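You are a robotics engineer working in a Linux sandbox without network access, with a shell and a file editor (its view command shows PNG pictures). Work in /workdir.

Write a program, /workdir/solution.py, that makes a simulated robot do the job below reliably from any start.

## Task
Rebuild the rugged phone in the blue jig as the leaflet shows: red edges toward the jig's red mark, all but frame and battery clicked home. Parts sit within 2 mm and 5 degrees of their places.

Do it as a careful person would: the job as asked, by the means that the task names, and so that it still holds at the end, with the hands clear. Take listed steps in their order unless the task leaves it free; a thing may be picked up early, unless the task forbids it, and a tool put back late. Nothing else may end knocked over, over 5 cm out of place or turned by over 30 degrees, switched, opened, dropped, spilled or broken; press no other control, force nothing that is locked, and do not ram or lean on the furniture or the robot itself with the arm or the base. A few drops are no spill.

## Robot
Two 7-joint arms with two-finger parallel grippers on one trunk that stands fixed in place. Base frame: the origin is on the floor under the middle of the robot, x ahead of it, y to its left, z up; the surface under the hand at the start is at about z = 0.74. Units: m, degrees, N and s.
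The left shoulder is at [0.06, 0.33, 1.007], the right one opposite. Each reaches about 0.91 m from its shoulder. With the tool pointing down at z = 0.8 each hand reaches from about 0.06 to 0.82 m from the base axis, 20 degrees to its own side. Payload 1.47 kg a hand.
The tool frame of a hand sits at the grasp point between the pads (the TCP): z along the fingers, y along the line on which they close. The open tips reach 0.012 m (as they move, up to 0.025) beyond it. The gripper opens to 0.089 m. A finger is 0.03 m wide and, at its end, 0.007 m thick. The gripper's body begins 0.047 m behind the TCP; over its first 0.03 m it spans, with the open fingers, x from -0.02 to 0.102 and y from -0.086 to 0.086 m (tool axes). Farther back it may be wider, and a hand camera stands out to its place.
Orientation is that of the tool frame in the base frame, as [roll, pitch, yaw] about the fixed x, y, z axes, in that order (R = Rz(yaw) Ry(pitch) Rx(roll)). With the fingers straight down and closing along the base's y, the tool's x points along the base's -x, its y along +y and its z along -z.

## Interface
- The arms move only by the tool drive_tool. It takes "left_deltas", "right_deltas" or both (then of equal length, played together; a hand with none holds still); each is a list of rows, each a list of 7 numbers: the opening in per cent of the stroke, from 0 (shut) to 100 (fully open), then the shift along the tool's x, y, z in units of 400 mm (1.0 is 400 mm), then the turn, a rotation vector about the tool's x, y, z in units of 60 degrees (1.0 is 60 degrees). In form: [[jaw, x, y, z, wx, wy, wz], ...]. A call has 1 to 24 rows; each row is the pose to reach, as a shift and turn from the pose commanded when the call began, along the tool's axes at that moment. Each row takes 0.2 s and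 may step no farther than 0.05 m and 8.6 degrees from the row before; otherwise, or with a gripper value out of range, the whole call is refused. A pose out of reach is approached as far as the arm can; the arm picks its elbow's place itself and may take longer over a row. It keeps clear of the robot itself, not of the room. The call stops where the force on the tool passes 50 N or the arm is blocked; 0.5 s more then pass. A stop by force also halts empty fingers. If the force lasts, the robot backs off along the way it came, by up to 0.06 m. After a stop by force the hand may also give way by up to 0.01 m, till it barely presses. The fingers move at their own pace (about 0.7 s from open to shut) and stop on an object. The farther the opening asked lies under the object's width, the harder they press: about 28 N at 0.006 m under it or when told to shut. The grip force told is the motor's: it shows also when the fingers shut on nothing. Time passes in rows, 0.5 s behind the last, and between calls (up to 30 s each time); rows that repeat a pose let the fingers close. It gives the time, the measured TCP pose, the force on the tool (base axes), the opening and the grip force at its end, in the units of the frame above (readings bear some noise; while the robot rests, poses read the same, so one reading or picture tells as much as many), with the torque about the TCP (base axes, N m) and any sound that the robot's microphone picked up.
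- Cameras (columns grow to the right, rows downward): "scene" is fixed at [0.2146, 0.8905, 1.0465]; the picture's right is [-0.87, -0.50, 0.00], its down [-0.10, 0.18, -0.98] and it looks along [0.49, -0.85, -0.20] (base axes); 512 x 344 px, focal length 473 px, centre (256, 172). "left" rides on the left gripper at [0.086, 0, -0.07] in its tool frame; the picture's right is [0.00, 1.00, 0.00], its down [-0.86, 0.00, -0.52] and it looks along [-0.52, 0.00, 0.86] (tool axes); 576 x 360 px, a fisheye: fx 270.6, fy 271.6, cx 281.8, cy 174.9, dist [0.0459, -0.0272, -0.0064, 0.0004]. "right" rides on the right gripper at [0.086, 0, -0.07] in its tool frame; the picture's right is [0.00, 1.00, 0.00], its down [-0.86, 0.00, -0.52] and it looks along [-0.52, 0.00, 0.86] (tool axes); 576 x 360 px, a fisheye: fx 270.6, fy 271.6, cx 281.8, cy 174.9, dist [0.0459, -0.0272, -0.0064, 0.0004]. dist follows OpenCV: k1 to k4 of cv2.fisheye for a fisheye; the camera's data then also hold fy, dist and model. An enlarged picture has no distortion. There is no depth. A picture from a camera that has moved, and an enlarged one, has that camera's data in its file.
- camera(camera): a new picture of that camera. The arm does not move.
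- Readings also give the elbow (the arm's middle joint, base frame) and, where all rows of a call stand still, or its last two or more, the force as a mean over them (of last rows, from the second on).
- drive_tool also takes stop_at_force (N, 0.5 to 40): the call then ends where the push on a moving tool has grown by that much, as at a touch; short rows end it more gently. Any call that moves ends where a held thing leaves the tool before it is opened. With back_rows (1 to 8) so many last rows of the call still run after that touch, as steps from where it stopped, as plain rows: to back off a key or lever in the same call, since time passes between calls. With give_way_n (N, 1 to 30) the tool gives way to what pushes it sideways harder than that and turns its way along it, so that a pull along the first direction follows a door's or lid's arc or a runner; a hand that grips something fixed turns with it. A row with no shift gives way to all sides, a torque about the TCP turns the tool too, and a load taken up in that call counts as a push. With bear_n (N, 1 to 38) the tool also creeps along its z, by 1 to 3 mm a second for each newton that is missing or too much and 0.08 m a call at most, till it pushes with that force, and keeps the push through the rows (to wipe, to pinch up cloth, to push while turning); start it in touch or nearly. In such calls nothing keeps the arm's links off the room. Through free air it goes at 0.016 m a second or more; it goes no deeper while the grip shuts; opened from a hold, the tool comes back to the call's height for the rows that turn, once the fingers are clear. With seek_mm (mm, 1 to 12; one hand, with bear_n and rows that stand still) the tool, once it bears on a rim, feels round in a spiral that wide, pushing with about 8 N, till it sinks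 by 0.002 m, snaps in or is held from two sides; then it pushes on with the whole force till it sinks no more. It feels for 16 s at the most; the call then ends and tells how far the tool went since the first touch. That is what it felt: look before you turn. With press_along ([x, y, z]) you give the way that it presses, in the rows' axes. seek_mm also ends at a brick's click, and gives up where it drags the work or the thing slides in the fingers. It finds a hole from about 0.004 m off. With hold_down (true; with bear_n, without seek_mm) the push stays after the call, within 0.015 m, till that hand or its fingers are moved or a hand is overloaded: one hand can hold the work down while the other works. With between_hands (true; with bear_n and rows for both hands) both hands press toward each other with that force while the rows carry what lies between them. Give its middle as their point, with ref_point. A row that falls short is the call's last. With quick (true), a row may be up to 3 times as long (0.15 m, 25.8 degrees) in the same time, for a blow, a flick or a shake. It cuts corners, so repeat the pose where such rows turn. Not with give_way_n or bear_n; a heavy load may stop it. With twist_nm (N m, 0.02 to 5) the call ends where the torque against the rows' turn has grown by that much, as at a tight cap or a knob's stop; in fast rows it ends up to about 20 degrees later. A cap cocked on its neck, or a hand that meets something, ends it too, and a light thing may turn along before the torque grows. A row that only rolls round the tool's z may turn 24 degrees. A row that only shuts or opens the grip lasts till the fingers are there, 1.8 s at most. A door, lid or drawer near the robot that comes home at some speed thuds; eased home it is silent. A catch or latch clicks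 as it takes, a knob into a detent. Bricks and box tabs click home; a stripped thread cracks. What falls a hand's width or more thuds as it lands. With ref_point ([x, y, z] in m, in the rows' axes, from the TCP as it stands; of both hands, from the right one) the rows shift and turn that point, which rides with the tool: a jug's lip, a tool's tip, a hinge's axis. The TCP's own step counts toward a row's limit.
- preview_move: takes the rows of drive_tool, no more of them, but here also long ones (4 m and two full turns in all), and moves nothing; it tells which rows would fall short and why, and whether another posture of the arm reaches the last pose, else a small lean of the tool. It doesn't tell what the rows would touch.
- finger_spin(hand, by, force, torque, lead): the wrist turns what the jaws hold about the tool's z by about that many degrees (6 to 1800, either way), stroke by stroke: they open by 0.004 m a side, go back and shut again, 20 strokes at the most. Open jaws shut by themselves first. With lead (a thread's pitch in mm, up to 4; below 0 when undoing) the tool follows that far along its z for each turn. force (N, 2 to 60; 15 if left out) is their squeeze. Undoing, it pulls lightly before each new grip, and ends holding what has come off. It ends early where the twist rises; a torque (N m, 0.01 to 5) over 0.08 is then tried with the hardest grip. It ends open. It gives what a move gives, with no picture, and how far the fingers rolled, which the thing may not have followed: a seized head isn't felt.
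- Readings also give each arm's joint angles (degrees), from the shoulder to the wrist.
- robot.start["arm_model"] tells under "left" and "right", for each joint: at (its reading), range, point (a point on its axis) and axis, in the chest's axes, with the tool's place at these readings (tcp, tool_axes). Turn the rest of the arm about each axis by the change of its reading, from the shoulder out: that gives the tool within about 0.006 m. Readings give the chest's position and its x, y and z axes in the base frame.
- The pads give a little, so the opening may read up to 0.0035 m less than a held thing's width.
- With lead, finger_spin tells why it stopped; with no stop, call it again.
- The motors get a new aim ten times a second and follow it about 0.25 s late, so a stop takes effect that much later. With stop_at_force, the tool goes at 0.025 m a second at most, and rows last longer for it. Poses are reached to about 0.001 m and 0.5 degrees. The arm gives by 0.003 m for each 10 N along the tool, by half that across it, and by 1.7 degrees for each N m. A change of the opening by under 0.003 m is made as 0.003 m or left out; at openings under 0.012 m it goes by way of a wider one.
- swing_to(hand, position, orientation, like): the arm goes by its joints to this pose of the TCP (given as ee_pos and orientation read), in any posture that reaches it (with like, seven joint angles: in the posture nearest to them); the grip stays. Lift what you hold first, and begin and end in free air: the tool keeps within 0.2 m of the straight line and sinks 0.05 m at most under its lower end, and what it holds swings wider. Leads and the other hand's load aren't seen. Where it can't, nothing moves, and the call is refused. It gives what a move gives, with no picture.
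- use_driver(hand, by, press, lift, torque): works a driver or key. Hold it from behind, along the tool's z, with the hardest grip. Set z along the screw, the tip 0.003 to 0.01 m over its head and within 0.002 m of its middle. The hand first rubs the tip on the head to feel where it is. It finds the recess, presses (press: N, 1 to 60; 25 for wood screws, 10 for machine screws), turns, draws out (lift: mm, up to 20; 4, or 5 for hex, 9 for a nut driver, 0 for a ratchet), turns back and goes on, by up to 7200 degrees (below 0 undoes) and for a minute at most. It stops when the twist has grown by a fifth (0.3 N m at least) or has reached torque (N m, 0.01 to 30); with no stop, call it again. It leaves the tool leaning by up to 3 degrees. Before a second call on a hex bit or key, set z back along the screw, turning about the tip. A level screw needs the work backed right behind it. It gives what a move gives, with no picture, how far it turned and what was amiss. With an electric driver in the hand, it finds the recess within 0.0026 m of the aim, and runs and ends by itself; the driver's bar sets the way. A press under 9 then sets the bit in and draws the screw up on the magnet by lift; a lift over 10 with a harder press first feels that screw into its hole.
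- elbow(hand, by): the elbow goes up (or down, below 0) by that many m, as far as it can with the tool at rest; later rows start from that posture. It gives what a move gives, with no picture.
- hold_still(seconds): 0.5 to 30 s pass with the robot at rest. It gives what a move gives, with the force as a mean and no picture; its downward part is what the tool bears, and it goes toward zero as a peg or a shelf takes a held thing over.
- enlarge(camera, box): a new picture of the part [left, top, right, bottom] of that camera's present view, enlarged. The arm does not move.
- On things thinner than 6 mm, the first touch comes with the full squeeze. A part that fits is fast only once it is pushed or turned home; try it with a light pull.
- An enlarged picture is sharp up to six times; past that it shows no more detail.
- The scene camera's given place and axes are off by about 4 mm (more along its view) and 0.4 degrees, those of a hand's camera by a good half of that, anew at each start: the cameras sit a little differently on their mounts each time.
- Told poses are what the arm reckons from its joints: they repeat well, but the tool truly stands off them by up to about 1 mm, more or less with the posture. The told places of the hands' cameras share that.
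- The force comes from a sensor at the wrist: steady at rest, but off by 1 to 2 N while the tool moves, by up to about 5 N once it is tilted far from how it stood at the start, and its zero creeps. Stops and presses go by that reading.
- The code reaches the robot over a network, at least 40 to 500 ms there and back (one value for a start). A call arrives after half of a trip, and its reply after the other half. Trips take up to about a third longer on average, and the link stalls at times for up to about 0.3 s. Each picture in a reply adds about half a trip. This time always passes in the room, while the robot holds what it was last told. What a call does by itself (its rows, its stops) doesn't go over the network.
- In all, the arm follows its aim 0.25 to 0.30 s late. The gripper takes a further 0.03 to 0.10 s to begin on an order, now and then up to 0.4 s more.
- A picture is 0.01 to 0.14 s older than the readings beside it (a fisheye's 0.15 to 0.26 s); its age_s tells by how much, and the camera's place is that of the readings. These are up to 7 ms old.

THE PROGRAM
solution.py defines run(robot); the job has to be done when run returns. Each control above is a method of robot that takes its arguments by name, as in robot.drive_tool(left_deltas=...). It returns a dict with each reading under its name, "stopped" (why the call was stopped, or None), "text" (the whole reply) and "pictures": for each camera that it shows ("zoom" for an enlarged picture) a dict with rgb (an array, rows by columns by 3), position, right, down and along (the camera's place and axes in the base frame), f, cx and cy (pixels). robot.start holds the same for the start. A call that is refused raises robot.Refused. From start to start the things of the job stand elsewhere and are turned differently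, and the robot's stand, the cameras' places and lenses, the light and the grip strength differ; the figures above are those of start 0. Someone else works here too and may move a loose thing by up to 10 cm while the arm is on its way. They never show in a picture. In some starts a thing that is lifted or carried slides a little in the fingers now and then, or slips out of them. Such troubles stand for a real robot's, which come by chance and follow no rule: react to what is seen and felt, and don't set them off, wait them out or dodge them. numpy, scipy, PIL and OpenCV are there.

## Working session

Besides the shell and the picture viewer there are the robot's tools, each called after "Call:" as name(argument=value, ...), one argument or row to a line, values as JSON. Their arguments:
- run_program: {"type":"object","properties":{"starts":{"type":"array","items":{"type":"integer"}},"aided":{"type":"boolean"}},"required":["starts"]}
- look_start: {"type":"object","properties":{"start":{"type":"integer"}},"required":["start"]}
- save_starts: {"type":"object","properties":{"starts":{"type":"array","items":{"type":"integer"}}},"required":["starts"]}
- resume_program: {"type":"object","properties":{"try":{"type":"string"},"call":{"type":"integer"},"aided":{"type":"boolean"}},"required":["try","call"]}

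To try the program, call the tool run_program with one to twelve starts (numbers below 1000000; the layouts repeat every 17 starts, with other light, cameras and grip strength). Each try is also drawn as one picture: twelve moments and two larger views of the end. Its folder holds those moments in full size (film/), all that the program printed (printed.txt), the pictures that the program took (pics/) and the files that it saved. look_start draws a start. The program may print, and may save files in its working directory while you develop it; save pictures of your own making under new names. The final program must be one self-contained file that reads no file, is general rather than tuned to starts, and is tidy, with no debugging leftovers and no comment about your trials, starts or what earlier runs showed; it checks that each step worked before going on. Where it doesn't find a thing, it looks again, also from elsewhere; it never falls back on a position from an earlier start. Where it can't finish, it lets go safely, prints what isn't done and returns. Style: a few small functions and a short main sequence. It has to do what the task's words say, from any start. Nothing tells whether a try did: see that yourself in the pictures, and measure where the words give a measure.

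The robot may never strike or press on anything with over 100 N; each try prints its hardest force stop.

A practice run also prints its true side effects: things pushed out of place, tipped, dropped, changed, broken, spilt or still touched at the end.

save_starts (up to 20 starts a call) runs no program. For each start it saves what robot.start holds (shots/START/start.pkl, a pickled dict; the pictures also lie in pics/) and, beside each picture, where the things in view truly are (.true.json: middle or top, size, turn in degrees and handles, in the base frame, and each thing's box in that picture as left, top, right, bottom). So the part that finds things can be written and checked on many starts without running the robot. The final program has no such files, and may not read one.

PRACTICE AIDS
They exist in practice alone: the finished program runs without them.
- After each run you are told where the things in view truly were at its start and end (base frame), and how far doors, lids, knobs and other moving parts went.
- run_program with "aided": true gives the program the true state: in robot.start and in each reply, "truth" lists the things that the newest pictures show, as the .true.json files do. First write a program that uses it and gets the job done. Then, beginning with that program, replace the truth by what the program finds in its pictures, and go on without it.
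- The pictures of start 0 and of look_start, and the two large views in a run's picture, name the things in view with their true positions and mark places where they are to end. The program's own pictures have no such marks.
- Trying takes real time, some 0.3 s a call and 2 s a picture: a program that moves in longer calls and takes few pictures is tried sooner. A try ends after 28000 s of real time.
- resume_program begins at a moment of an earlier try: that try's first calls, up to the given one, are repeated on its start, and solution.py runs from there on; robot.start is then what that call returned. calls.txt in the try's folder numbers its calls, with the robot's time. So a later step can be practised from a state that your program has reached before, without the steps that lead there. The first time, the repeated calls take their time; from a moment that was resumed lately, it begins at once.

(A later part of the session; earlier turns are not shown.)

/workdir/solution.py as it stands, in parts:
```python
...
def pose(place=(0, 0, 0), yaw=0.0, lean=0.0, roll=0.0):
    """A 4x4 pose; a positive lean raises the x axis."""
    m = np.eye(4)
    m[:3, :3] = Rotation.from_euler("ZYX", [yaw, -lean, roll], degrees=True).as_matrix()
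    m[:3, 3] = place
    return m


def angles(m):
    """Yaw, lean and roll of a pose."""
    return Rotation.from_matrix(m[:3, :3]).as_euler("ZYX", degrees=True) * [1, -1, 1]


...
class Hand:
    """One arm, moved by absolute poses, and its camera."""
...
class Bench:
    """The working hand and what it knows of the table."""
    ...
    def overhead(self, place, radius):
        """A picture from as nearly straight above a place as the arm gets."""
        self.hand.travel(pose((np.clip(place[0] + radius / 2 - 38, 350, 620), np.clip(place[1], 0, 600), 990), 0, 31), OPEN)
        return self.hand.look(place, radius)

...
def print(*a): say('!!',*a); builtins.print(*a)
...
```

```bash
cd /workdir/dev; cat src/f_work.py
```

```text
# ---------------------------------------------------------------- handling

@dataclass
class Grip:
    """The hand's heading against a thing's x axis, its lean, and its shift along the pads."""
    turn: float
    lean: float = 0.0
    shift: float = 0.0


def over(at, grip, opening, height):
    """The hand's pose with the lowest edge of its fingertips at this height over a thing's underside."""
    return at @ pose(UP * height, grip.turn, grip.lean) @ pose((PAD_HALF if grip.lean else grip.shift, 0, tip_length(opening)))


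def feel_height(hand, part, grip, opening=0.0):
    """Touches a part's top, and corrects its height by that."""
    top = over(part.at, grip, opening, part.size[2])
    hand.travel(top, opening, stop_at_force=14)
    if not hand.lower(top, beyond=16):
        raise Trouble("its top was not felt")
    part.at = shifted(part.at, UP * (hand.pose[2, 3] - top[2, 3]))


def width_of(part, turn):
    return part.size[0 if round(turn / 90) % 2 else 1]


def sight(bench, part, grip, tilts):
    """A loose part's exact pose, by a touch and a look from just above."""
    hand, opening = bench.hand, width_of(part, grip.turn) + 14
    feel_height(hand, part, grip)
    bench.level()
    hand.move(over(part.at, grip, opening, part.size[2] + 12))
    hand.move(jaw=opening, rest=4)
    view = hand.look(part.at[:3, 3] + UP * part.size[2] / 2, part.radius + 10)
    doubt = (1, 1, 0.1, min(2, part.period), 0.1, 0.1)
    at = measure(view, part.shape, part.at, 8, min(6, part.period / 2), doubt, tilts=tilts, enough=1.05)
    if at is None:
        raise Trouble("it is not where it was seen")
    part.at = upright(at)
    return at


def pick(bench, part, grip, tilts=()):
    """Grips and lifts a part that lies level or near one of these tilts; returns its pose in the hand."""
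    hand, width = bench.hand, width_of(part, grip.turn)
    at = sight(bench, part, grip, tilts)
    opening = width + (4.5 if at[2, 3] > bench.jig.at[2, 3] + 3 or part.long else 7)
    deep = over(at, grip, width, part.grip - (2 if grip.lean or tilts else 0))
    shallow = over(at, grip, width, part.grip + 2.4 + 5 * np.linalg.norm(at[:2, 2]))
    hand.move(over(at, grip, width, part.size[2] + 12), opening, rest=3)
    if hand.lower(deep) and hand.pose[2, 3] > shallow[2, 3]:
        raise Trouble("the fingers met something")
    hand.move(raised(hand.aim, hand.pose[2, 3] - 0.5), width - 7, rest=4)
    held = inv(hand.pose) @ at
    if abs(hand.opening - width) > 1.8 or not hand.move(shifted(hand.aim, UP * 12), step=4, stop_at_force=15):
        raise Trouble("it was not gripped")
    return pose(held[:3, 3] * [1, 0, 1], 0, -grip.lean) @ pose(yaw=-grip.turn)


def check_hold(hand):
    if not hand.holds:
        raise Trouble("it slipped from the fingers")


def carry(bench, part, held, goal):
    """Takes a held part to above a pose, keeping low till it nears the phone; returns the hand's pose for that."""
    hand, there = bench.hand, goal @ inv(held)
    path = np.linspace((hand.aim @ held)[:3, 3], goal[:3, 3], 20)
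    near = (abs(apply(inv(bench.jig.at), path))[:, :2] < np.add((94, 50), part.radius)).all(1)
    low_way = (path[max(0, near.argmax() - 1)] - path[0]) * [1, 1, 0]
    floor = bench.jig.at[2, 3] + (there - goal)[2, 3]
    try:
        hand.travel(pose(hand.aim[:3, 3] + low_way, hand.heading, angles(there)[1]), height=floor + 12.5, step=12)
        hand.travel(there, height=floor + max(15, bench.built.boxes[:, 1, 2].max() + 8), step=12)
        check_hold(hand)
    finally:
        part.at = bench.ground(hand.pose @ held)
    return pose(there[:3, 3], *angles(there)[:2])


def let_go(hand, rise=14.0):
    hand.move(jaw=max(hand.opening, hand.jaw) + 4.5, rest=3)
    hand.move(shifted(hand.aim, UP * rise), step=5, rest=2)


def within_reach(part, grip):
    return in_reach(raised(over(part.at, grip, 0, part.size[2])))


def drag(bench, part, grip, way):
    """Slides a part this way with the fingertips on its top."""
    hand = bench.hand
    feel_height(hand, part, grip, opening=24 * part.long)
    start = hand.aim
    hand.move(shifted(start, -UP * 3), step=1)
    hand.move(shifted(hand.aim, way), step=4)
    part.at = shifted(part.at, (hand.pose - start)[:3, 3] * [1, 1, 0])
    hand.move(shifted(hand.aim, UP * 15), step=5, rest=1)


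def stage(bench, part, grip):
    """Sets a part down on a free spot near the robot."""
    spot = pose(bench.free_spot(), angles(part.at if grip.lean else bench.jig.at)[0])
    held = pick(bench, part, grip, TILTS)
    bench.hand.lower(shifted(carry(bench, part, held, spot), UP * 2), beyond=8)
    let_go(bench.hand)
    part.at = spot


def turn_toward(part, direction):
    """The square turn of the grip that heads most nearly this way."""
    return 90 * round(wrap(np.degrees(np.arctan2(direction[1], direction[0])) - angles(part.at)[0]) / 90)


def bring_near(bench, part):
    """Fetches a part with a leaning hand to where the upright hand reaches it."""
    if part.long:
        way = np.zeros(3)
        while not within_reach(replace(part, at=shifted(part.at, way * 0.8)), Grip(0)):
            way[0] -= 5
        drag(bench, part, Grip(-angles(part.at)[0], 30), way)
    else:
        grips = [Grip(turn_toward(part, part.at[:3, 3] - SHOULDER), lean) for lean in (20, 26, 32, 38, 44)]
        stage(bench, part, next((grip for grip in grips if within_reach(part, grip)), grips[-1]))


def loosen(bench, part, tries):
    """Gets a part out of a place where it can't be gripped as usual; in another way at each try."""
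    jig = bench.jig
    place = apply(inv(jig.at), part.at[:3, 3])
    axis = np.argmax(abs(place[:2]) - np.divide(jig.size[:2], 2))
    heading = turn_toward(part, jig.at[:3, axis] * place[axis]) + (0 if part.long else 90 * tries)
    turn = best_turn(bench, part, 0 if part.long else heading)
    grip = Grip(turn, shift=11.5 * np.cos(np.radians(turn - heading)))
    if tries % 2 if part.long else tries > 3:
        sight(bench, part, grip, TILTS)
        drag(bench, part, grip, (part.at @ pose(yaw=heading))[:3, 0] * 22)
    else:
        stage(bench, part, grip)


def compare(bench, part, guess, reach, doubt=(1, 1, 0.1, 2, 0.3, 0.3)):
    """A part's pose (None if it is not seen) and its seat's, both from one picture."""
    seat = bench.jig.at @ pose(part.seat)
    view = bench.hand.look((seat[:3, 3] + guess[:3, 3]) / 2 + UP * part.size[2] / 2, part.radius + 20)
    swing, tilts = min(2 * doubt[3], part.period / 2), LEVEL if part.radius > 18 else ()
    at = measure(view, part.shape, guess, reach, swing, doubt, [(bench.built, bench.jig.at)], tilts)
    cover = [(part.shape, guess if at is None else at)]
    jig = measure(view, bench.built, bench.jig.at, 3, 0, (1, 1, 0.1, 0.2, 0.05, 0.05), cover)
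    return at, seat if jig is None else jig @ pose(part.seat)


def miss(part, at, seat):
    """The level move that takes a part to its seat, and the farthest that any of its edges has to go."""
    turn = wrap(angles(seat)[0] - angles(at)[0], part.period)
    move = pose(seat[:3, 3] * [1, 1, 0], turn) @ pose(-at[:3, 3] * [1, 1, 0])
    return move, np.linalg.norm((seat - at)[:2, 3]) + abs(np.radians(turn)) * part.size[0] / 2


def place(bench, part, held):
    """Lines a held part up over its seat, sets it down, corrects what is still amiss, and lets go."""
    hand, seat = bench.hand, bench.jig.at @ pose(part.seat)
    hand.lower(shifted(carry(bench, part, held, shifted(seat, UP * part.rest)), UP * 8))
    bench.level()
    for touches in range(5):
        check_hold(hand)
        at, seat = compare(bench, part, hand.pose @ held, 6, (1, 1, 0.1, 0.4, 0.3, 0.3))
        at = hand.pose @ held if at is None else at
        held, gap = inv(hand.pose) @ at, (at - seat)[2, 3] - part.rest
        move, distance = miss(part, at, seat)
        if touches and (distance + max(gap, 0) / 2 < 1 or touches == 4):
            break
        home = move @ pose(hand.pose[:3, 3] - UP * gap, angles(hand.pose)[0])
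        if touches:
            hand.move(shifted(hand.aim, UP * 3))
        hand.move(raised(home, hand.aim[2, 3]), rest=3)
        hand.lower(home, beyond=4)
    let_go(hand)
    part.at = shifted(seat, UP * part.rest)


def press(bench, part):
    """Presses a part that lies on its seat with shut fingertips until it is home."""
    hand = bench.hand
    hand.move(jaw=hand.jaw + 10, rest=3)
    at, seat = compare(bench, part, part.at, 6)
    if at is not None and miss(part, at, seat)[1] > 2 and not hand.snapped:
        part.at = upright(at)
        raise Trouble("it lies beside its seat")
    top = over(seat, Grip(hand.lengthwise(seat)), 0, part.size[2] + part.rest)
    hand.move(shifted(top, UP * 12), jaw=0, rest=4)
    hand.lower(top, beyond=5)
    level = -3 < hand.pose[2, 3] - top[2, 3] < 1 + part.clicks
    if part.clicks and level:
        hand.push(46)
    hand.move(shifted(top, UP * 14), step=5, rest=1)
    if not (hand.snapped if part.clicks else level):
        raise Trouble("it did not go home")


def best_turn(bench, part, turn):
    """This turn of the grip or the opposite one: that which suits the wrist and keeps the camera toward the jig."""
    def cost(turn):
        grip = part.at @ pose(yaw=turn)
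        strain = max(0, abs(unwound(angles(grip)[0]) - 20) - 125)
        return np.linalg.norm(apply(grip, LENS)[:2] - bench.jig.at[:2, 3]) + 30 * strain

    return min(turn, turn + 180, key=cost)


def fetch(bench, part, misses):
    """Finds and picks a part; one that is out of reach, or was missed twice, is moved first."""
    bench.locate(part)
    if not within_reach(part, Grip(part.turn)):
        bring_near(bench, part)
        bench.locate(part)
    elif misses > 1:
        loosen(bench, part, misses - 2)
        bench.locate(part)
    return pick(bench, part, Grip(best_turn(bench, part, part.turn)))


def install(bench, part):
    hand, misses = bench.hand, 0
    for _ in range(12):
        held = None
        try:
            held = fetch(bench, part, misses)
            hand.snapped = False
            place(bench, part, held)
            press(bench, part)
            bench.built += part.shape.at(part.seat)
            return
        except Trouble as trouble:
            print(f"{part.name}: {trouble}")
            misses = misses + 1 if held is None else 0
            if hand.holds:
                hand.lower(shifted(hand.aim, -UP * 4), beyond=70)
            let_go(hand)
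            if part.searches > 6:
                break
    raise Trouble(f"the {part.name} could not be fitted")


def run(robot):
    bench, todo = Bench(robot), parts()
    try:
        bench.calibrate()
        while todo:
            install(bench, todo[0])
            todo.pop(0)
    except (Trouble, robot.Refused) as trouble:
        print(f"Stopped: {trouble}. Not fitted: {', '.join(part.name for part in todo)}.")
    bench.hand.move(raised(bench.hand.aim), step=15)
    bench.hand.move(pose((400, 400, 1000)), OPEN)
```

```bash
cd /workdir; ls runs/040_start34 runs/040_start34/*/; cat runs/040_start41/calls.txt; cat runs/040_start41/dbg.txt | head; cat dev/t_dbg.py; cat dev/mk.sh
```

```text
runs/040_start34:
calls.txt
dbg.txt
film
film.png
log.pkl
pics
printed.txt
solution.py

runs/040_start34/film/:
00_0s.png
01_0s.png
02_0s.png
03_7s.png
04_7s.png
05_7s.png
06_7s.png
07_7s.png
08_7s.png
09_9s.png
10_9s.png
11_9s.png

runs/040_start34/pics/:
000_left.json
000_left.png
000_right.json
000_right.png
000_scene.json
000_scene.png
001_right.json
001_right.png
003_left.json
003_left.png
1 0.2 s camera
2 2.9 s drive_tool
3 3.2 s camera
4 6.1 s drive_tool
5 7.1 s drive_tool
6 8.2 s drive_tool
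  rec all 
    t6 [ 386.4  406.7 1052.9  116.9   10.8    0. ] F [-0.1  0.3  0.1] w88.8 None
!! Stopped: the hand was stopped on its way. Not fitted: screen frame, logic board, charging board, wide camera, earpiece, main camera, large shield, small shield, vibration motor, loudspeaker, thick battery, back shell, lens cover, finger sensor, card hatch.
    t8 [ 386.2  406.8 1053.1  117.    10.9   -0.1] F [-0.1  0.3  0. ] w88.8 None
real 7.278354644775391 cpu 0.39891602


import pickle, time, builtins
np.set_printoptions(suppress=True,precision=2,linewidth=200)
HOMES=(); LOG=[]; _F=open('dbg.txt','w'); CUR=['jig']; _H=[None]; _N=[0]
def say(*a): builtins.print(*a,file=_F,flush=True)
def print(*a): say('!!',*a); builtins.print(*a)
def six(m): return np.r_[m[:3,3],angles(m)]
_look=Hand.look
def look(self,place,radius):
    v=_look(self,place,radius); v.idx=len(LOG)
    LOG.append(dict(rgb=cv2.imencode('.jpg',v.rgb,[1,97,cv2.IMWRITE_JPEG_SAMPLING_FACTOR,cv2.IMWRITE_JPEG_SAMPLING_FACTOR_444])[1],f=v.focal,centre=v.centre,hand=v.hand,opening=v.opening,camera=v.camera,mount=self.mount,tag='%d %s'%(v.idx,CUR[0]),fits=[]))
    return v
Hand.look=look
_read=Hand.read
def read(self,reply):
    _read(self,reply); _H[0]=self; heard=[l for l in reply.get('text','').splitlines() if l.startswith('heard')]
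    if self.side=='left' and (heard or reply['stopped'] or abs(reply['left_force'][2])>4 or 'reach' in reply['text']):
        say('    t%.0f'%reply['clock'],six(self.pose).round(1),'F',self.force.round(1),'w%.1f'%self.opening,*heard,str(reply['stopped']).split('): ')[-1].replace('the force on the tool changed by as much as was asked; the commanded pose now lies on the row\'s line, as far along as the tool got','touch')[:70])
Hand.read=read
_search=search
def search(view,*a,**k):
    r=_search(view,*a,**k); search.last=r[0][0]; return r
_fit=fit
def fit(views,shape,guess,*a,**k):
    r=_fit(views,shape,guess,*a,**k); fit.last=r[1]
    if len(views)>1: say('  fit',six(r[0]),'%.2f'%r[1],six(r[2]))
    return r
_measure=measure
def measure(view,shape,guess,*a,**k):
    r=_measure(view,shape,guess,*a,**k)
    if r is None:
        say('  #%d measure FAILED %.2f %.2f'%(view.idx,search.last,fit.last)); LOG[view.idx]['fits'].append((shape.edges,shape.boxes,guess,guess)); return r
    LOG[view.idx]['fits'].append((shape.edges,shape.boxes,guess,r))
    say('  #%d measure'%view.idx,six(r),'d',six(inv(guess)@r)[:4],'%.2f %.2f'%(search.last,fit.last)); return r
_rec=recognise
def recognise(view,white,part,guess,reach,**k):
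    r=_rec(view,white,part,guess,reach,**k)
    if reach<50: say('  rec #%d'%view.idx,' | '.join('%.2f %s'%(s,six(m)[:4].round()) for s,m in r))
    else: ALL.extend(r)
    return r
ALL=[]; _likely=Bench.likely
def likely(self,part):
    ALL.clear(); r=_likely(self,part); say('  rec all',' | '.join('%.2f %s'%(s,six(m)[:4].round()) for s,m in sorted(ALL,key=lambda q:-q[0]) if any(m is x for x in r))); return r
Bench.likely=likely
_miss=miss
def miss(part,at,seat):
    r=_miss(part,at,seat); say('  miss %.2f'%r[1],six(inv(seat)@at)); return r
def _wrap(name):
    f=globals()[name]
    def g(*a,**k):
        part=a[1]; CUR[0]=part.name.split()[-1]+' '+name
        say(('\n== ' if name=='install' else ' ')+name,part.name,'t%.0f'%_H[0].reply['clock'],'J',np.round(_H[0].reply['left_joint angles']),*a[2:3] if name in('pick','loosen','drag') else ())
        r=f(*a,**k)
        if name=='feel_height': say('  z %.2f'%part.at[2,3])
        if name=='press':
            h=a[0].hand
            for turn in HOMES:
                h.move(pose(h.aim[:3,3],angles(a[0].jig.at)[0]+turn),jaw=min(88,width_of(part,turn)+14),rest=4)
                say('  HOME',turn); CUR[0]=part.name.split()[-1]+' home'; q=compare(a[0],part,a[0].jig.at@pose(part.seat),3)
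                if q[0] is not None: miss(part,*q)
        if name=='pick': say('  held',six(r),'w%.1f'%_H[0].opening)
        return r
    globals()[name]=g
for _n in ('install','pick','place','press','feel_height','drag','stage','loosen'):
    if _n in globals(): _wrap(_n)
_run=run
def run(robot):
    t=time.time()
    try: _run(robot)
    finally:
        pickle.dump(LOG,open('log.pkl','wb')); say('real',time.time()-t,'cpu',time.process_time())

_level=Bench.level
def level(self):
    n=len(self.heights); _level(self)
    if len(self.heights)>n: say('  heights',self.heights)
Bench.level=level
#!/bin/bash
cd /workdir/dev; (for f in src/*.py; do cat $f; done; [ -n "$1" ] && for f in "$@"; do cat $f; done) > ../solution.py; python -m pyflakes ../solution.py 2>/dev/null | head; python -c "import ast;ast.parse(open('/workdir/solution.py').read())"
```

```bash
cd /workdir/dev; cat src/b_shapes.py src/b_table.py src/c_view.py
```

```text
# ---------------------------------------------------------------- models of the parts

@dataclass
class Shape:
    """Edge samples (place, outward normal, and whether only seen from that side) and solid boxes."""
    edges: np.ndarray
    boxes: np.ndarray

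    def __add__(self, other):
        return Shape(np.vstack([self.edges, other.edges]), np.vstack([self.boxes, other.boxes]))

    def at(self, place):
        return Shape(self.edges + np.r_[place, 0, 0, 0, 0], self.boxes + np.asarray(place))


NOTHING = Shape(np.zeros((0, 7)), np.zeros((0, 2, 3)))


def mark(x, y, length, width, z, corner=0.0, facing=0):
    """A flat outline; a circle if the corner radius is half the length."""
    step = np.clip(max(length, width) / 40, 0.5, 2.0)
    if 2 * corner >= length == width:
        turn = np.linspace(0, 2 * np.pi, max(8, int(np.pi * length / step)), endpoint=False)
        normals = np.c_[np.cos(turn), np.sin(turn)]
        points = normals * length / 2
    else:
        points, normals = [], []
        for normal, out, side in (((1, 0), length, width), ((0, 1), width, length)):
            reach = max(0.0, side / 2 - corner - 0.6)
            for along in np.linspace(-reach, reach, int(2 * reach / step) + 1):
                for sign in (1, -1):
                    normals.append(sign * np.array(normal))
                    points.append(normals[-1] * out / 2 + along * np.array(normal[::-1]))
    zero = np.zeros(len(points))
    return Shape(np.c_[np.add(points, (x, y)), zero + z, normals, zero, zero + facing], NOTHING.boxes)


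def solid(x, y, length, width, low, high):
    box = [[x - length / 2, y - width / 2, low], [x + length / 2, y + width / 2, high]]
    return Shape(NOTHING.edges, np.array([box], float))


def block(x, y, length, width, low, high, corner=0.0, bevel=0.0):
    """A block or a cylinder: its top edge (of a bevelled one only the outline) and the foot that faces the camera."""
    inset = 0.6 * corner + bevel + 0.2
    return (mark(x, y, length - bevel, width - bevel, high - bevel / 2, corner, facing=-1 if bevel else 0)
            + mark(x, y, length - bevel, width - bevel, low + bevel / 2, corner, facing=1)
            + solid(x, y, length - inset, width - inset, low, high - bevel - 0.1))


def socket(x, y, length, width, z, is_round=False):
    """The low rim that takes a part of this size."""
    corner = length if is_round else 0
    shape = (mark(x, y, length + 3.15, width + 3.15, z + 1.5, corner)
             + mark(x, y, length + 3.15, width + 3.15, z, corner, facing=1)
             + mark(x, y, length + 0.7, width + 0.7, z, corner, facing=-1))
    for sign in () if is_round else (1, -1):
        shape += solid(x + sign * (length / 2 + 0.9), y, 1.0, width + 2.8, z, z + 1.3)
        shape += solid(x, y + sign * (width / 2 + 0.9), length + 2.8, 1.0, z, z + 1.3)
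    return shape


def disc(x, y, diameter, z):
    return mark(x, y, diameter, diameter, z, diameter)


def several(shapes):
    return sum(shapes, NOTHING)


def shield(width):
    """Its holes count threefold, as they alone tell it from a plain plate."""
    return block(0, 0, 18, width, 0, 4.2) + several(3 * [disc(x, y, 1.2, 4.2) for x in (-5, 0, 5) for y in (-3, 3)])


def camera_module(side, lens):
    return block(0, 0, side + 0.1, side + 0.1, 0, 5.8) + disc(0, 0, side - 2, 6) + disc(0, 0, side - 3.1, 6.8) + disc(0, 0, lens, 6.8)


JIG = (block(0, 0, 176.4, 83.7, -12.7, 0, 1, 0.6) + mark(79.5, 0, 5.8, 44.2, 4.8)
       + several(block(x, 0, 9.2, 48.2, 0, 4.5, 1, 0.6) for x in (-79.3, 79.3))
       + several(block(x, y, 10.4, 7.8, 0, 4.1, 1, 0.6) for x in (-67.3, 67.3) for y in (-34.3, 34.3)))
FRAME = (block(0, 0, 148.3, 60.6, 0.4, 5.5, 7, 0.6) + mark(0, 0, 136.5, 50.3, 6) + mark(66, 0, 8.2, 44, 6)
         + mark(14.8, 1, 70, 8, 6) + several(solid(x, 0, 2.6, 54, 6, 9) for x in (-69.4, -40.5, 18.5, 69.4)))
LOGIC = (block(0, 0, 48.3, 50.2, 2, 3.2) + mark(22.75, 0, 2.8, 50.2, 3.2) + mark(-12, -11, 10, 14, 3.2) + mark(-12, 15, 10, 6, 3.2)
         + socket(13, -14, 14, 14, 3.2) + socket(13, 2.6, 10, 10, 3.2) + socket(13, 17, 13, 8, 3.2)
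         + socket(-12, -11, 18, 20, 3.2) + socket(-12, 15, 18, 12, 3.2))
CHARGER = (block(0, 0, 26.3, 50.2, 2, 3.2) + mark(11.75, 0, 2.8, 50.2, 3.2) + block(-10.8, 4.3, 4.5, 4.5, 3.2, 4.4)
           + socket(0, -11, 16, 22, 3.2) + socket(0, 14, 10, 10, 3.2, True))
BATTERY = block(0, 0, 56.2, 50.3, 0, 9, 1, 0.6) + mark(25.1, 0, 6.2, 49.7, 9, 1)
SHELL = (block(0, 0, 148, 60.1, 0, 13.2, 7) + mark(71.2, 0, 4.6, 44, 13.2) + disc(57, 2.6, 7.5, 13.2) + disc(57, -14, 11.6, 13.2)
         + several(mark(6 * i - 23.4, 0, 2.5, 40, 13.2) for i in range(6))
         + several(mark(-46, y, 14, 11, 13.2) for y in (-7.5, 7.5))
         + socket(-46, 0, 24, 34, 13.2) + socket(57, -6, 20, 36, 13.2) + socket(26, 0, 13, 13, 13.2, True))
EARPIECE = block(0, 0, 13, 8, 0, 5.8) + mark(0, 0, 9, 4, 5.8)
SPEAKER = block(0, 0, 16, 22.1, 0, 6.2, 0.5) + mark(0, 0, 11.2, 16.2, 6.2, 2)
MOTOR = block(0, 0, 10, 10, 0, 5.2, 5, 0.4) + disc(0, 0, 6.8, 5.2)
LENS_COVER = block(0, 0, 20.1, 36.1, 0, 4.1, 2) + several(disc(0, y, d, 4.1) for y in (-8.3, 8.3) for d in (10, 12.5))
SENSOR = block(0, 0, 13.1, 13.1, 0, 4.5, 7, 0.4) + disc(0, 0, 6.4, 4.5)
HATCH = block(0, 0, 24.1, 34.1, 0, 4, 2) + several(mark(x, 0, 1.7, 24.1, 4) for x in (-6, 0, 6))


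@dataclass
class Part:
    """A thing to find; all but the jig also have a seat in the jig's axes and a way to be gripped."""
    name: str
    shape: Shape
    size: tuple           # along x, y and z
    tint: tuple           # brightness, redness and blueness of its middle against the table's
    period: float         # the turn after which it looks the same
    seat: tuple = (0, 0, 0)
    grip: float = 2.0     # height of the fingertips over its underside
    turn: float = 0.0     # the hand's heading against its x axis
    clicks: bool = True
    at: np.ndarray = None
    searches: int = 0     # how often the whole table was searched for it

    @property
    def radius(self):
        return np.hypot(*self.size[:2]) / 2

    @property
    def long(self):
        """Too long to be gripped by its ends."""
        return self.size[0] > 80

    @property
    def rest(self):
        """How far over its seat it lies before it is pressed."""
        return 1.2 * self.clicks


ROUND = 1e-6


def parts():
    """The phone's parts in the leaflet's order."""
    return [
        Part("screen frame", FRAME, (148, 60, 6), (-5, 0, 2), 360, (0, 0, 0), 1, clicks=False),
        Part("logic board", LOGIC, (48, 50, 4.7), (-37, -11, 15), 360, (44, 0, 6.2), -0.7),
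        Part("charging board", CHARGER, (26, 50, 4.7), (-27, -15, -2), 360, (-55, 0, 6.2), -0.7),
        Part("wide camera", camera_module(10, 4.3), (10, 10, 6), (-56, -4, 10), 90, (57, 2.6, 9.65), 1.2),
        Part("earpiece", EARPIECE, (13, 8, 5.8), (-37, 2, -7), 180, (57, 17, 9.55), 1.4, -90),
        Part("main camera", camera_module(14, 6), (14, 14, 6), (-52, -5, 10), 90, (57, -14, 9.65), 1.2, -90),
        Part("large shield", shield(20), (18, 20, 4.2), (10, -2, 4), 180, (32, -11, 9.6), 0.5),
        Part("small shield", shield(12), (18, 12, 4.2), (-16, 23, -23), 180, (32, 15, 9.6), 0.5),
        Part("vibration motor", MOTOR, (10, 10, 5.1), (-9, -13, 25), ROUND, (-55, 14, 9.7), 1),
        Part("loudspeaker", SPEAKER, (16, 22, 6.2), (14, -2, 5), 180, (-55, -11, 9.9), 1.6, -90),
        Part("thick battery", BATTERY, (56, 50, 9), (14, -4, 8), 360, (-11, 0, 5.85), 3.8, clicks=False),
        Part("back shell", SHELL, (148, 60, 13.2), (-20, 4, -37), 360, (0, 0, 5.95), 5),
        Part("lens cover", LENS_COVER, (20, 36, 4.1), (-33, -4, 8), 180, (57, -6, 19.65), 0.4),
        Part("finger sensor", SENSOR, (13, 13, 4.5), (-29, -34, 7), ROUND, (26, 0, 19.35), 0.6),
        Part("card hatch", HATCH, (24, 34, 4), (-32, -4, 10), 180, (-46, 0, 19.65), 0.3),
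    ]
# ---------------------------------------------------------------- seeing

def tip_length(opening):
    """How far the fingertips reach beyond the grasp point."""
    return np.interp(opening, [0, 9.6, 17.7, 30.7, 45, 57.7, 70.7, 88.7], [24.1, 25, 25.2, 24.9, 23.6, 21.8, 18.4, 12.1])


def hand_boxes(opening):
    """The gripper as boxes in its own axes."""
    tip = -tip_length(opening)
    shape = solid(0, 0, 80, 172, 44, 80)
    for sign in (1, -1):
        for thickness, above_tip in ((7.5, -0.5), (15, 9), (45, 30)):
            shape += solid(0, sign * (opening / 2 + 0.3 + thickness / 2), 33, thickness, tip + above_tip, 47)
    return shape.boxes


def hidden(eye, points, boxes):
    """Which points have a box between them and the eye."""
    ray = eye - points + 1e-9
    out = np.zeros(len(points), bool)
    for low, high in boxes:
        a, b = (low - points) / ray, (high - points) / ray
        out |= np.minimum(a, b).max(1).clip(0) < np.maximum(a, b).min(1).clip(None, 1)
    return out


class View:
    """An enlarged picture with the poses of its camera and of the hand."""

    def __init__(self, picture, hand, opening, mount):
        self.rgb = picture["rgb"]
        self.image = cv2.GaussianBlur(np.sqrt(self.rgb.astype(np.float32) * 255), (0, 0), 0.8)
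        self.focal, self.centre = picture["f"], np.array([picture["cx"], picture["cy"]]) - 0.5
        self.hand, self.opening = hand, opening
        camera = pose(np.array(picture["position"]) * 1000)
        camera[:3, :3] = np.transpose([picture["right"], picture["down"], picture["along"]])
        self.camera = camera @ mount

    def pixels(self, points, nudge=np.eye(4)):
        seen = apply(inv(self.camera @ nudge), points)
        return self.centre + self.focal * seen[..., :2] / np.maximum(seen[..., 2:], 1)

    def sample(self, pixels):
        pixels = pixels.astype(np.float32)
        return cv2.remap(self.image, pixels[..., 0], pixels[..., 1], cv2.INTER_LINEAR, borderMode=cv2.BORDER_REPLICATE)

    def margin(self, pixels):
        """How many pixels lie between these and the picture's border."""
        return np.minimum(pixels, np.array(self.rgb.shape[1::-1]) - 1 - pixels).min(-1)

    def visible(self, shape, at, others=()):
        """Which edge samples of a shape at this pose are in sight; others are (shape, pose) pairs in the way."""
        eye, points = self.camera[:3, 3], apply(at, shape.edges[:, :3])
        toward = ((apply(inv(at), eye) - shape.edges[:, :3]) * shape.edges[:, 3:6]).sum(1)
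        good = (toward - 15) * shape.edges[:, 6] >= 0
        good &= self.margin(self.pixels(points)) > 8
        for boxes, m in [(hand_boxes(self.opening), self.hand), (shape.boxes, at)] + [(s.boxes, m) for s, m in others]:
            good[good] = ~hidden(apply(inv(m), eye), apply(inv(m), points[good]), boxes)
        return good


class Plan:
    """A picture laid on a level square around a middle, and the directions of its edges (as doubled angles)."""

    def __init__(self, view, middle, half, resolution):
        self.half, self.resolution = half, resolution
        rows, columns = (np.indices((2 * half + 1,) * 2) - half) * resolution
        pixels = view.pixels(middle + np.dstack([columns, rows, 0 * rows]))
        self.image = view.sample(pixels)
        dx, dy = (cv2.Sobel(self.image, cv2.CV_32F, *d, scale=0.125) for d in ((1, 0), (0, 1)))
        power = (dx * dx + dy * dy).sum(2)
        strength = (view.margin(pixels) > 4) / (0.6 * power + 0.6 * cv2.GaussianBlur(power, (0, 0), 1.5) + 12)
        tensor = np.dstack([(dx * dx - dy * dy).sum(2), 2 * (dx * dy).sum(2)]) * strength[..., None]
        self.edges = cv2.GaussianBlur(tensor.astype(np.float32), (0, 0), 0.7)

    def squares(self):
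        """Each cell's squared distance from the middle."""
        return ((np.indices(self.image.shape[:2]) - self.half) ** 2).sum(0) * self.resolution ** 2

    def around(self, values, inner, outer):
        """The mean of these values over a ring round each cell."""
        reach = int(outer / self.resolution) + 1
        distance = np.hypot(*np.ogrid[-reach:reach + 1, -reach:reach + 1]) * self.resolution
        ring = np.float32((distance >= inner) & (distance <= outer))
        return cv2.filter2D(values.astype(np.float32), -1, ring / ring.sum())

    def clutter(self, inner, outer):
        return self.around(np.linalg.norm(self.edges, axis=2), inner, outer)

    def off_colour(self, tint, white, inner, outer):
        """How far the colour round each cell lies from a tint; about 1 at the tolerance."""
        colour = self.around(100 * np.log((self.image + 1) / white), inner, outer)
        colour = colour @ np.float32([[1 / 3, 1, 0], [1 / 3, -1, -1], [1 / 3, 0, 1]])
        return np.linalg.norm((colour - tint) / (np.abs(tint) * [0.25, 0.4, 0.4] + [25, 7, 7]), axis=2)


def search(view, shape, guess, reach, turns, resolution, others=(), penalty=None, keep=1):
    """The best (score, pose) matches of a shape within reach of a guess and at these turns from it."""
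    eye, middle = view.camera[:3, 3], guess[:3, 3] + UP * np.median(shape.edges[:, 2])
    size = int((np.linalg.norm(shape.edges[:, :2], axis=1).max() + np.ptp(shape.edges[:, 2])) / resolution) + 4
    span = int(reach / resolution)
    plan = Plan(view, middle, span + size, resolution)
    best, best_turn = np.full((2 * span + 1,) * 2, -1.0), np.zeros((2 * span + 1,) * 2)
    seen = shape.edges[view.visible(shape, guess, others)]
    for turn in turns:
        at = guess @ pose(yaw=turn)
        edges = shape.edges[view.visible(shape, at, others)] if abs(turn) > 10 else seen
        rays = apply(at, edges[:, :3]) - eye
        cells = np.rint((eye + rays * (middle[2] - eye[2]) / rays[:, 2:] - middle) / resolution).astype(int)
        cells = cells.clip(-size, size) + size
        double = 2 * (np.arctan2(edges[:, 4], edges[:, 3]) + np.radians(angles(at)[0]))
        template = np.zeros((2 * size + 1, 2 * size + 1, 2), np.float32)
        np.add.at(template, (cells[:, 1], cells[:, 0]), np.c_[np.cos(double), np.sin(double)])
        score = cv2.matchTemplate(plan.edges, template, cv2.TM_CCORR) / max(len(edges), 30)
        best_turn[score > best] = turn
        best = np.maximum(best, score)
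    if penalty:
        best -= penalty(plan)[size:-size, size:-size]
    found = []
    for _ in range(keep):
        row, column = np.unravel_index(best.argmax(), best.shape)
        offset = np.array([column - span, row - span, 0]) * resolution
        found.append((best[row, column], shifted(guess, offset) @ pose(yaw=best_turn[row, column])))
        cv2.circle(best, (int(column), int(row)), size // 2, -1.0, -1)
    return found


def nearest_edges(view, start, ahead, reach):
    """The picture's edges across these short lines, within reach (pixels): places, normals and weights."""
    along = (ahead - start) / np.linalg.norm(ahead - start, axis=1, keepdims=True)
    normal = along[:, ::-1] * [1, -1]
    across = np.arange(-reach - 1, reach + 1.1, 0.5)
    grid = (start[:, None, None] + normal[:, None, None] * across[:, None, None]
            + along[:, None, None] * np.arange(-2, 3)[:, None])
    profile = view.sample(grid.reshape(len(start), -1, 2)).reshape(len(start), len(across), 5, 3).mean(2)
    slope = np.linalg.norm(profile[:, 2:] - profile[:, :-2], axis=2)
    before, here, after, across = slope[:, :-2], slope[:, 1:-1], slope[:, 2:], across[2:-2]
    merit = here * (here >= before) * (here > after) * np.exp(-(across / reach) ** 2)
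    pick = np.arange(len(start)), merit.argmax(1)
    bend = np.minimum(before[pick] - 2 * here[pick] + after[pick], -1e-6)
    offset = across[pick[1]] + np.clip(0.25 * (before[pick] - after[pick]) / bend, -0.5, 0.5)
    return start + normal * offset[:, None], normal, np.clip(here[pick] / 6 - 0.3, 0, 1) * (merit[pick] > 0)


def nudge(values):
    return pose(values[:3], *values[3:])


def fit(views, shape, guess, doubt, others=(), reaches=(6, 4, 3, 2, 2)):
    """Lays a shape on the pictures' edges.

    doubt tells how far x, y, z, yaw, lean and roll may lie from the guess; six more free the camera's mount.
    Returns the pose, the share of the samples that lie on an edge, and the correction of the mount.
    """
    seen = [(view, shape.edges[view.visible(shape, guess, others)]) for view in views]
    seen = [(view, edges) for view, edges in seen if len(edges) > 8]
    if not seen:
        return guess, 0.0, np.eye(4)
    values, free = np.zeros(12), len(doubt)

    def project(values, slide=0.0):
        at, mount = guess @ nudge(values[:6]), nudge(values[6:])
        return [view.pixels(apply(at, edges[:, :3] + slide * np.cross(UP, edges[:, 3:6])), mount) for view, edges in seen]

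    for reach in reaches:
        lines = zip(seen, project(values), project(values, 0.1))
        place, normal, weight = map(np.concatenate, zip(*(nearest_edges(v, a, b, reach) for (v, _), a, b in lines)))
        now = np.vstack(project(values))
        slopes = np.transpose([((np.vstack(project(values + 0.01 * axis)) - now) * normal).sum(1) * 100
                               for axis in np.eye(12)[:free]])
        miss, change, prior = ((place - now) * normal).sum(1), np.zeros(free), 4 / np.square(doubt)
        for _ in range(4):
            trust = weight / (1 + ((miss - slopes @ change) / (reach / 3)) ** 2)
            change = np.linalg.solve(slopes.T * trust @ slopes + np.diag(prior), slopes.T * trust @ miss - prior * values[:free])
        values[:free] += change
    tolerance = max(1.2, 0.2 * views[0].focal / np.linalg.norm((views[0].camera - guess)[:3, 3]))
    share = np.mean((weight > 0.2) & (abs(miss - slopes @ change) < tolerance))
    return guess @ nudge(values[:6]), share, nudge(values[6:])
```

```bash
cd /workdir; cp solution.py /tmp/sol_keep.py; cat > dev/t_first.py <<'EOF'

_read=Hand.read
def read(self,reply):
    _read(self,reply)
    if self.side=='left': print(np.round(reply['left_joint angles']), np.round(np.r_[self.pose[:3,3],angles(self.pose)],1)); print(reply.get('text','')[:900]); print('-----')
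Hand.read=read
def run(robot):
    b=Bench(robot)
    m=robot.start['arm_model']['left']
    print(m)
    try: b.overhead((330,505,750),110)
    except Trouble as t: print(t)
EOF
dev/mk.sh t_first.py; python - <<'EOF'
import json
print(open('/workdir/runs/040_start34/pics/000_left.json').read())
EOF
```

```text
{"position": [0.3204, 0.3446, 1.1343], "right": [-0.0024, 1.0, 0.0003], "down": [0.8547, 0.0019, 0.519], "along": [0.519, 0.0014, -0.8547], "f": 270.6, "cx": 281.8, "cy": 174.9, "fy": 271.6, "dist": [0.0459, -0.0272, -0.0064, 0.0004], "model": "fisheye", "age_s": 0.214}
```

Call:
run_program(
  starts=[34],
)

```text
start 34: the program ran to its end; ended at 7 s after 4 calls; force stops 0; side effects: none; picture: runs/041_start34/film.png
truly, at the start (base frame, m): screen frame middle [0.678, 0.17, 0.744], turned -92.0 degrees; thick battery middle [0.71, 0.03, 0.755], turned -89.0 degrees; logic board middle [0.535, 0.027, 0.753], turned -89.0 degrees; charging board middle [0.62, 0.028, 0.753], turned -89.0 degrees; main camera middle [0.56, 0.428, 0.754], turned -97.0 degrees; wide camera middle [0.554, 0.376, 0.754], turned -97.0 degrees; earpiece middle [0.615, 0.421, 0.754], turned -97.0 degrees; large shield middle [0.609, 0.369, 0.753], turned -97.0 degrees; small shield middle [0.671, 0.414, 0.753], turned -97.0 degrees; loudspeaker middle [0.665, 0.363, 0.754], turned -97.0 degrees; back shell middle [0.779, 0.19, 0.747], turned -95.0 degrees; lens cover middle [0.72, 0.356, 0.753], turned -97.0 degrees; finger sensor middle [0.782, 0.401, 0.753], turned -97.0 degrees; card hatch middle [0.776, 0.349, 0.753], turned -97.0 degrees; microscope head middle [0.614, -0.085, 0.8], turned -90.0 degrees; stage clip middle [0.374, -0.17,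 0.759], turned 180.0 degrees
truly, at the end (base frame, m): screen frame middle [0.678, 0.17, 0.744], turned -92.0 degrees; thick battery middle [0.71, 0.03, 0.755], turned -89.0 degrees; logic board middle [0.535, 0.027, 0.753], turned -89.0 degrees; charging board middle [0.62, 0.028, 0.753], turned -89.0 degrees; main camera middle [0.56, 0.428, 0.754], turned -97.0 degrees; wide camera middle [0.554, 0.376, 0.754], turned -97.0 degrees; earpiece middle [0.615, 0.421, 0.754], turned -97.0 degrees; large shield middle [0.609, 0.369, 0.753], turned -97.0 degrees; small shield middle [0.671, 0.414, 0.753], turned -97.0 degrees; loudspeaker middle [0.665, 0.363, 0.754], turned -97.0 degrees; back shell middle [0.779, 0.19, 0.747], turned -95.0 degrees; lens cover middle [0.72, 0.356, 0.753], turned -97.0 degrees; finger sensor middle [0.782, 0.401, 0.753], turned -97.0 degrees; card hatch middle [0.776, 0.349, 0.753], turned -97.0 degrees; eyepiece middle [0.39, -0.274, 0.765], turned -90.0 degrees; eyepiece middle [0.39, -0.334, 0.765], turned -90.0 degrees
-01]
clock: 0.0
left_ee_pos: [0.4062, 0.3451, 1.0643]
left_orientation: [179.9, 0.1, -179.9]
left_force: [0.0, 0.0, 0.0]
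left_wrist_torque: [0.0, 0.0, 0.0]
left_grip_width: 0.0888
left_grasp_force: 0.0
left_joint angles: [72.2, -49.9, -48.4, 123.1, -35.2, 94.2, -146.6]
left_elbow: [0.0359, 0.5338, 1.222]
right_ee_pos: [0.4612, -0.0416, 1.0345]
right_orientation: [-180.0, -0.1, 179.9]
right_force: [0.0, 0.0, 0.0]
right_wrist_torque: [0.0, 0.0, 0.0]
right_grip_width: 0.0888
right_grasp_force: 0.1
right_joint angles: [30.9, 2.9, 5.0, 102.3, -0.3, 74.8, -144.0]
right_elbow: [0.115, -0.292, 1.297]
chest position: [-0.0001, 0.0001, 1.0069]
chest axes: [[1.0, -0.0002, 0.0], [0.0002, 1.0, 0.0], [0.0, 0.0, 1.0]]
-----
{'at': [72.2, -49.91, -48.45, 123.06, -35.15, 94.18, -146.62], 'range': [[-175.0, 175.0], [-116.0, 118.0], [-175.0, 175.0], [-3.0, 181.0], [-175.0, 175.0], [-95.0, 178.0], [-175.0, 175.0]], 'point': [[0.06, 0.33, 0.0], [0.06, 0.33, 0.0], [-0.0085, 0.5434, 0.1887], [0.0357, 0.5341, 0.2153], [0.3419, 0.3867, 0.3039], [0.3419, 0.3867, 0.3039], [0.4057, 0.3452, 0.207]], 'axis': [[0.0, 0.0, -1.0], [0.9521, 0.3057, 0.0], [0.2339, -0.7284, -0.644], [0.4842, 0.6616, -0.5725], [-0.8342, 0.5465, -0.074], [0.5479, 0.8366, 0.002], [-0.0021, -0.001, 1.0]], 'slides': [False, False, False, False, False, False, False], 'tcp': [0.406, 0.3453, 0.0572], 'tool_axes': [[-1.0, -0.0028, -0.0021], [-0.0028, 1.0, 0.001], [0.0021, 0.001, -1.0]]}
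[ 124. -101.  -32.  118.  -66.  156. -175.] [3.8600e+02 4.0210e+02 1.0376e+03 1.1540e+02 1.0900e+01 1.0000e-01]
clock: 7.0
left_ee_pos: [0.386, 0.4021, 1.0376]
left_orientation: [-179.9, -10.9, 115.4]
left_force: [-0.4, 0.3, -0.3]
left_wrist_torque: [-0.04, -0.06, -0.02]
left_grip_width: 0.0888
left_grasp_force: 0.1
left_joint angles: [124.2, -100.9, -32.2, 117.5, -65.8, 156.4, -175.4]
left_elbow: [0.2491, 0.5589, 0.9951]
left hand out of reach, approached as far as the arm can: row 11 (row 11: the arm would meet the robot's body; short by 0.009 m and 9.0 degrees)
right_ee_pos: [0.3007, -0.3005, 1.0609]
right_orientation: [-180.0, -0.1, 179.9]
right_force: [-0.4, -0.4, 0.4]
right_wrist_torque: [0.07, -0.06, 0.0]
right_grip_width: 0.0888
right_grasp_force: 0.2
right_joint angles: [23.5, -48.2, -10.3, 139.4, -7.7, 88.4, -163.1]
right_elbow: [-0.1049, -0.412, 1.2409]
left joints allow a turn about the tool's z of: [0.0, -360.0]
chest position: [-0.0001, 0.0001, 1.0069]
chest axes: [[1.0, -0.0001, 0.0
-----
the hand was stopped on its way
```

Call:
save_starts(
  starts=[34,41,51,58,100,101,102,103,104,105,1000,1001,1002,1003,54321,54322,99999,123456,777777,999999],
)

```text
shots/34: start.pkl, pics/000_scene.true.json, pics/000_right.true.json, pics/000_left.true.json
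shots/41: start.pkl, pics/000_scene.true.json, pics/000_right.true.json, pics/000_left.true.json
shots/51: start.pkl, pics/000_scene.true.json, pics/000_right.true.json, pics/000_left.true.json
shots/58: start.pkl, pics/000_scene.true.json, pics/000_right.true.json, pics/000_left.true.json
shots/100: start.pkl, pics/000_scene.true.json, pics/000_right.true.json, pics/000_left.true.json
shots/101: start.pkl, pics/000_scene.true.json, pics/000_right.true.json, pics/000_left.true.json
shots/102: start.pkl, pics/000_scene.true.json, pics/000_right.true.json, pics/000_left.true.json
shots/103: start.pkl, pics/000_scene.true.json, pics/000_right.true.json, pics/000_left.true.json
shots/104: start.pkl, pics/000_scene.true.json, pics/000_right.true.json, pics/000_left.true.json
shots/105: start.pkl, pics/000_scene.true.json, pics/000_right.true.json, pics/000_left.true.json
shots/1000: start.pkl, pics/000_scene.true.json, pics/000_right.true.json, pics/000_left.true.json
shots/1001: start.pkl, pics/000_scene.true.json, pics/000_right.true.json, pics/000_left.true.json
shots/1002: start.pkl, pics/000_scene.true.json, pics/000_right.true.json, pics/000_left.true.json
shots/1003: start.pkl, pics/000_scene.true.json, pics/000_right.true.json, pics/000_left.true.json
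shots/54321: start.pkl, pics/000_scene.true.json, pics/000_right.true.json, pics/000_left.true.json
shots/54322: start.pkl, pics/000_scene.true.json, pics/000_right.true.json, pics/000_left.true.json
shots/99999: start.pkl, pics/000_scene.true.json, pics/000_right.true.json, pics/000_left.true.json
shots/123456: start.pkl, pics/000_scene.true.json, pics/000_right.true.json, pics/000_left.true.json
shots/777777: start.pkl, pics/000_scene.true.json, pics/000_right.true.json, pics/000_left.true.json
shots/999999: start.pkl, pics/000_scene.true.json, pics/000_right.true.json, pics/000_left.true.json
```

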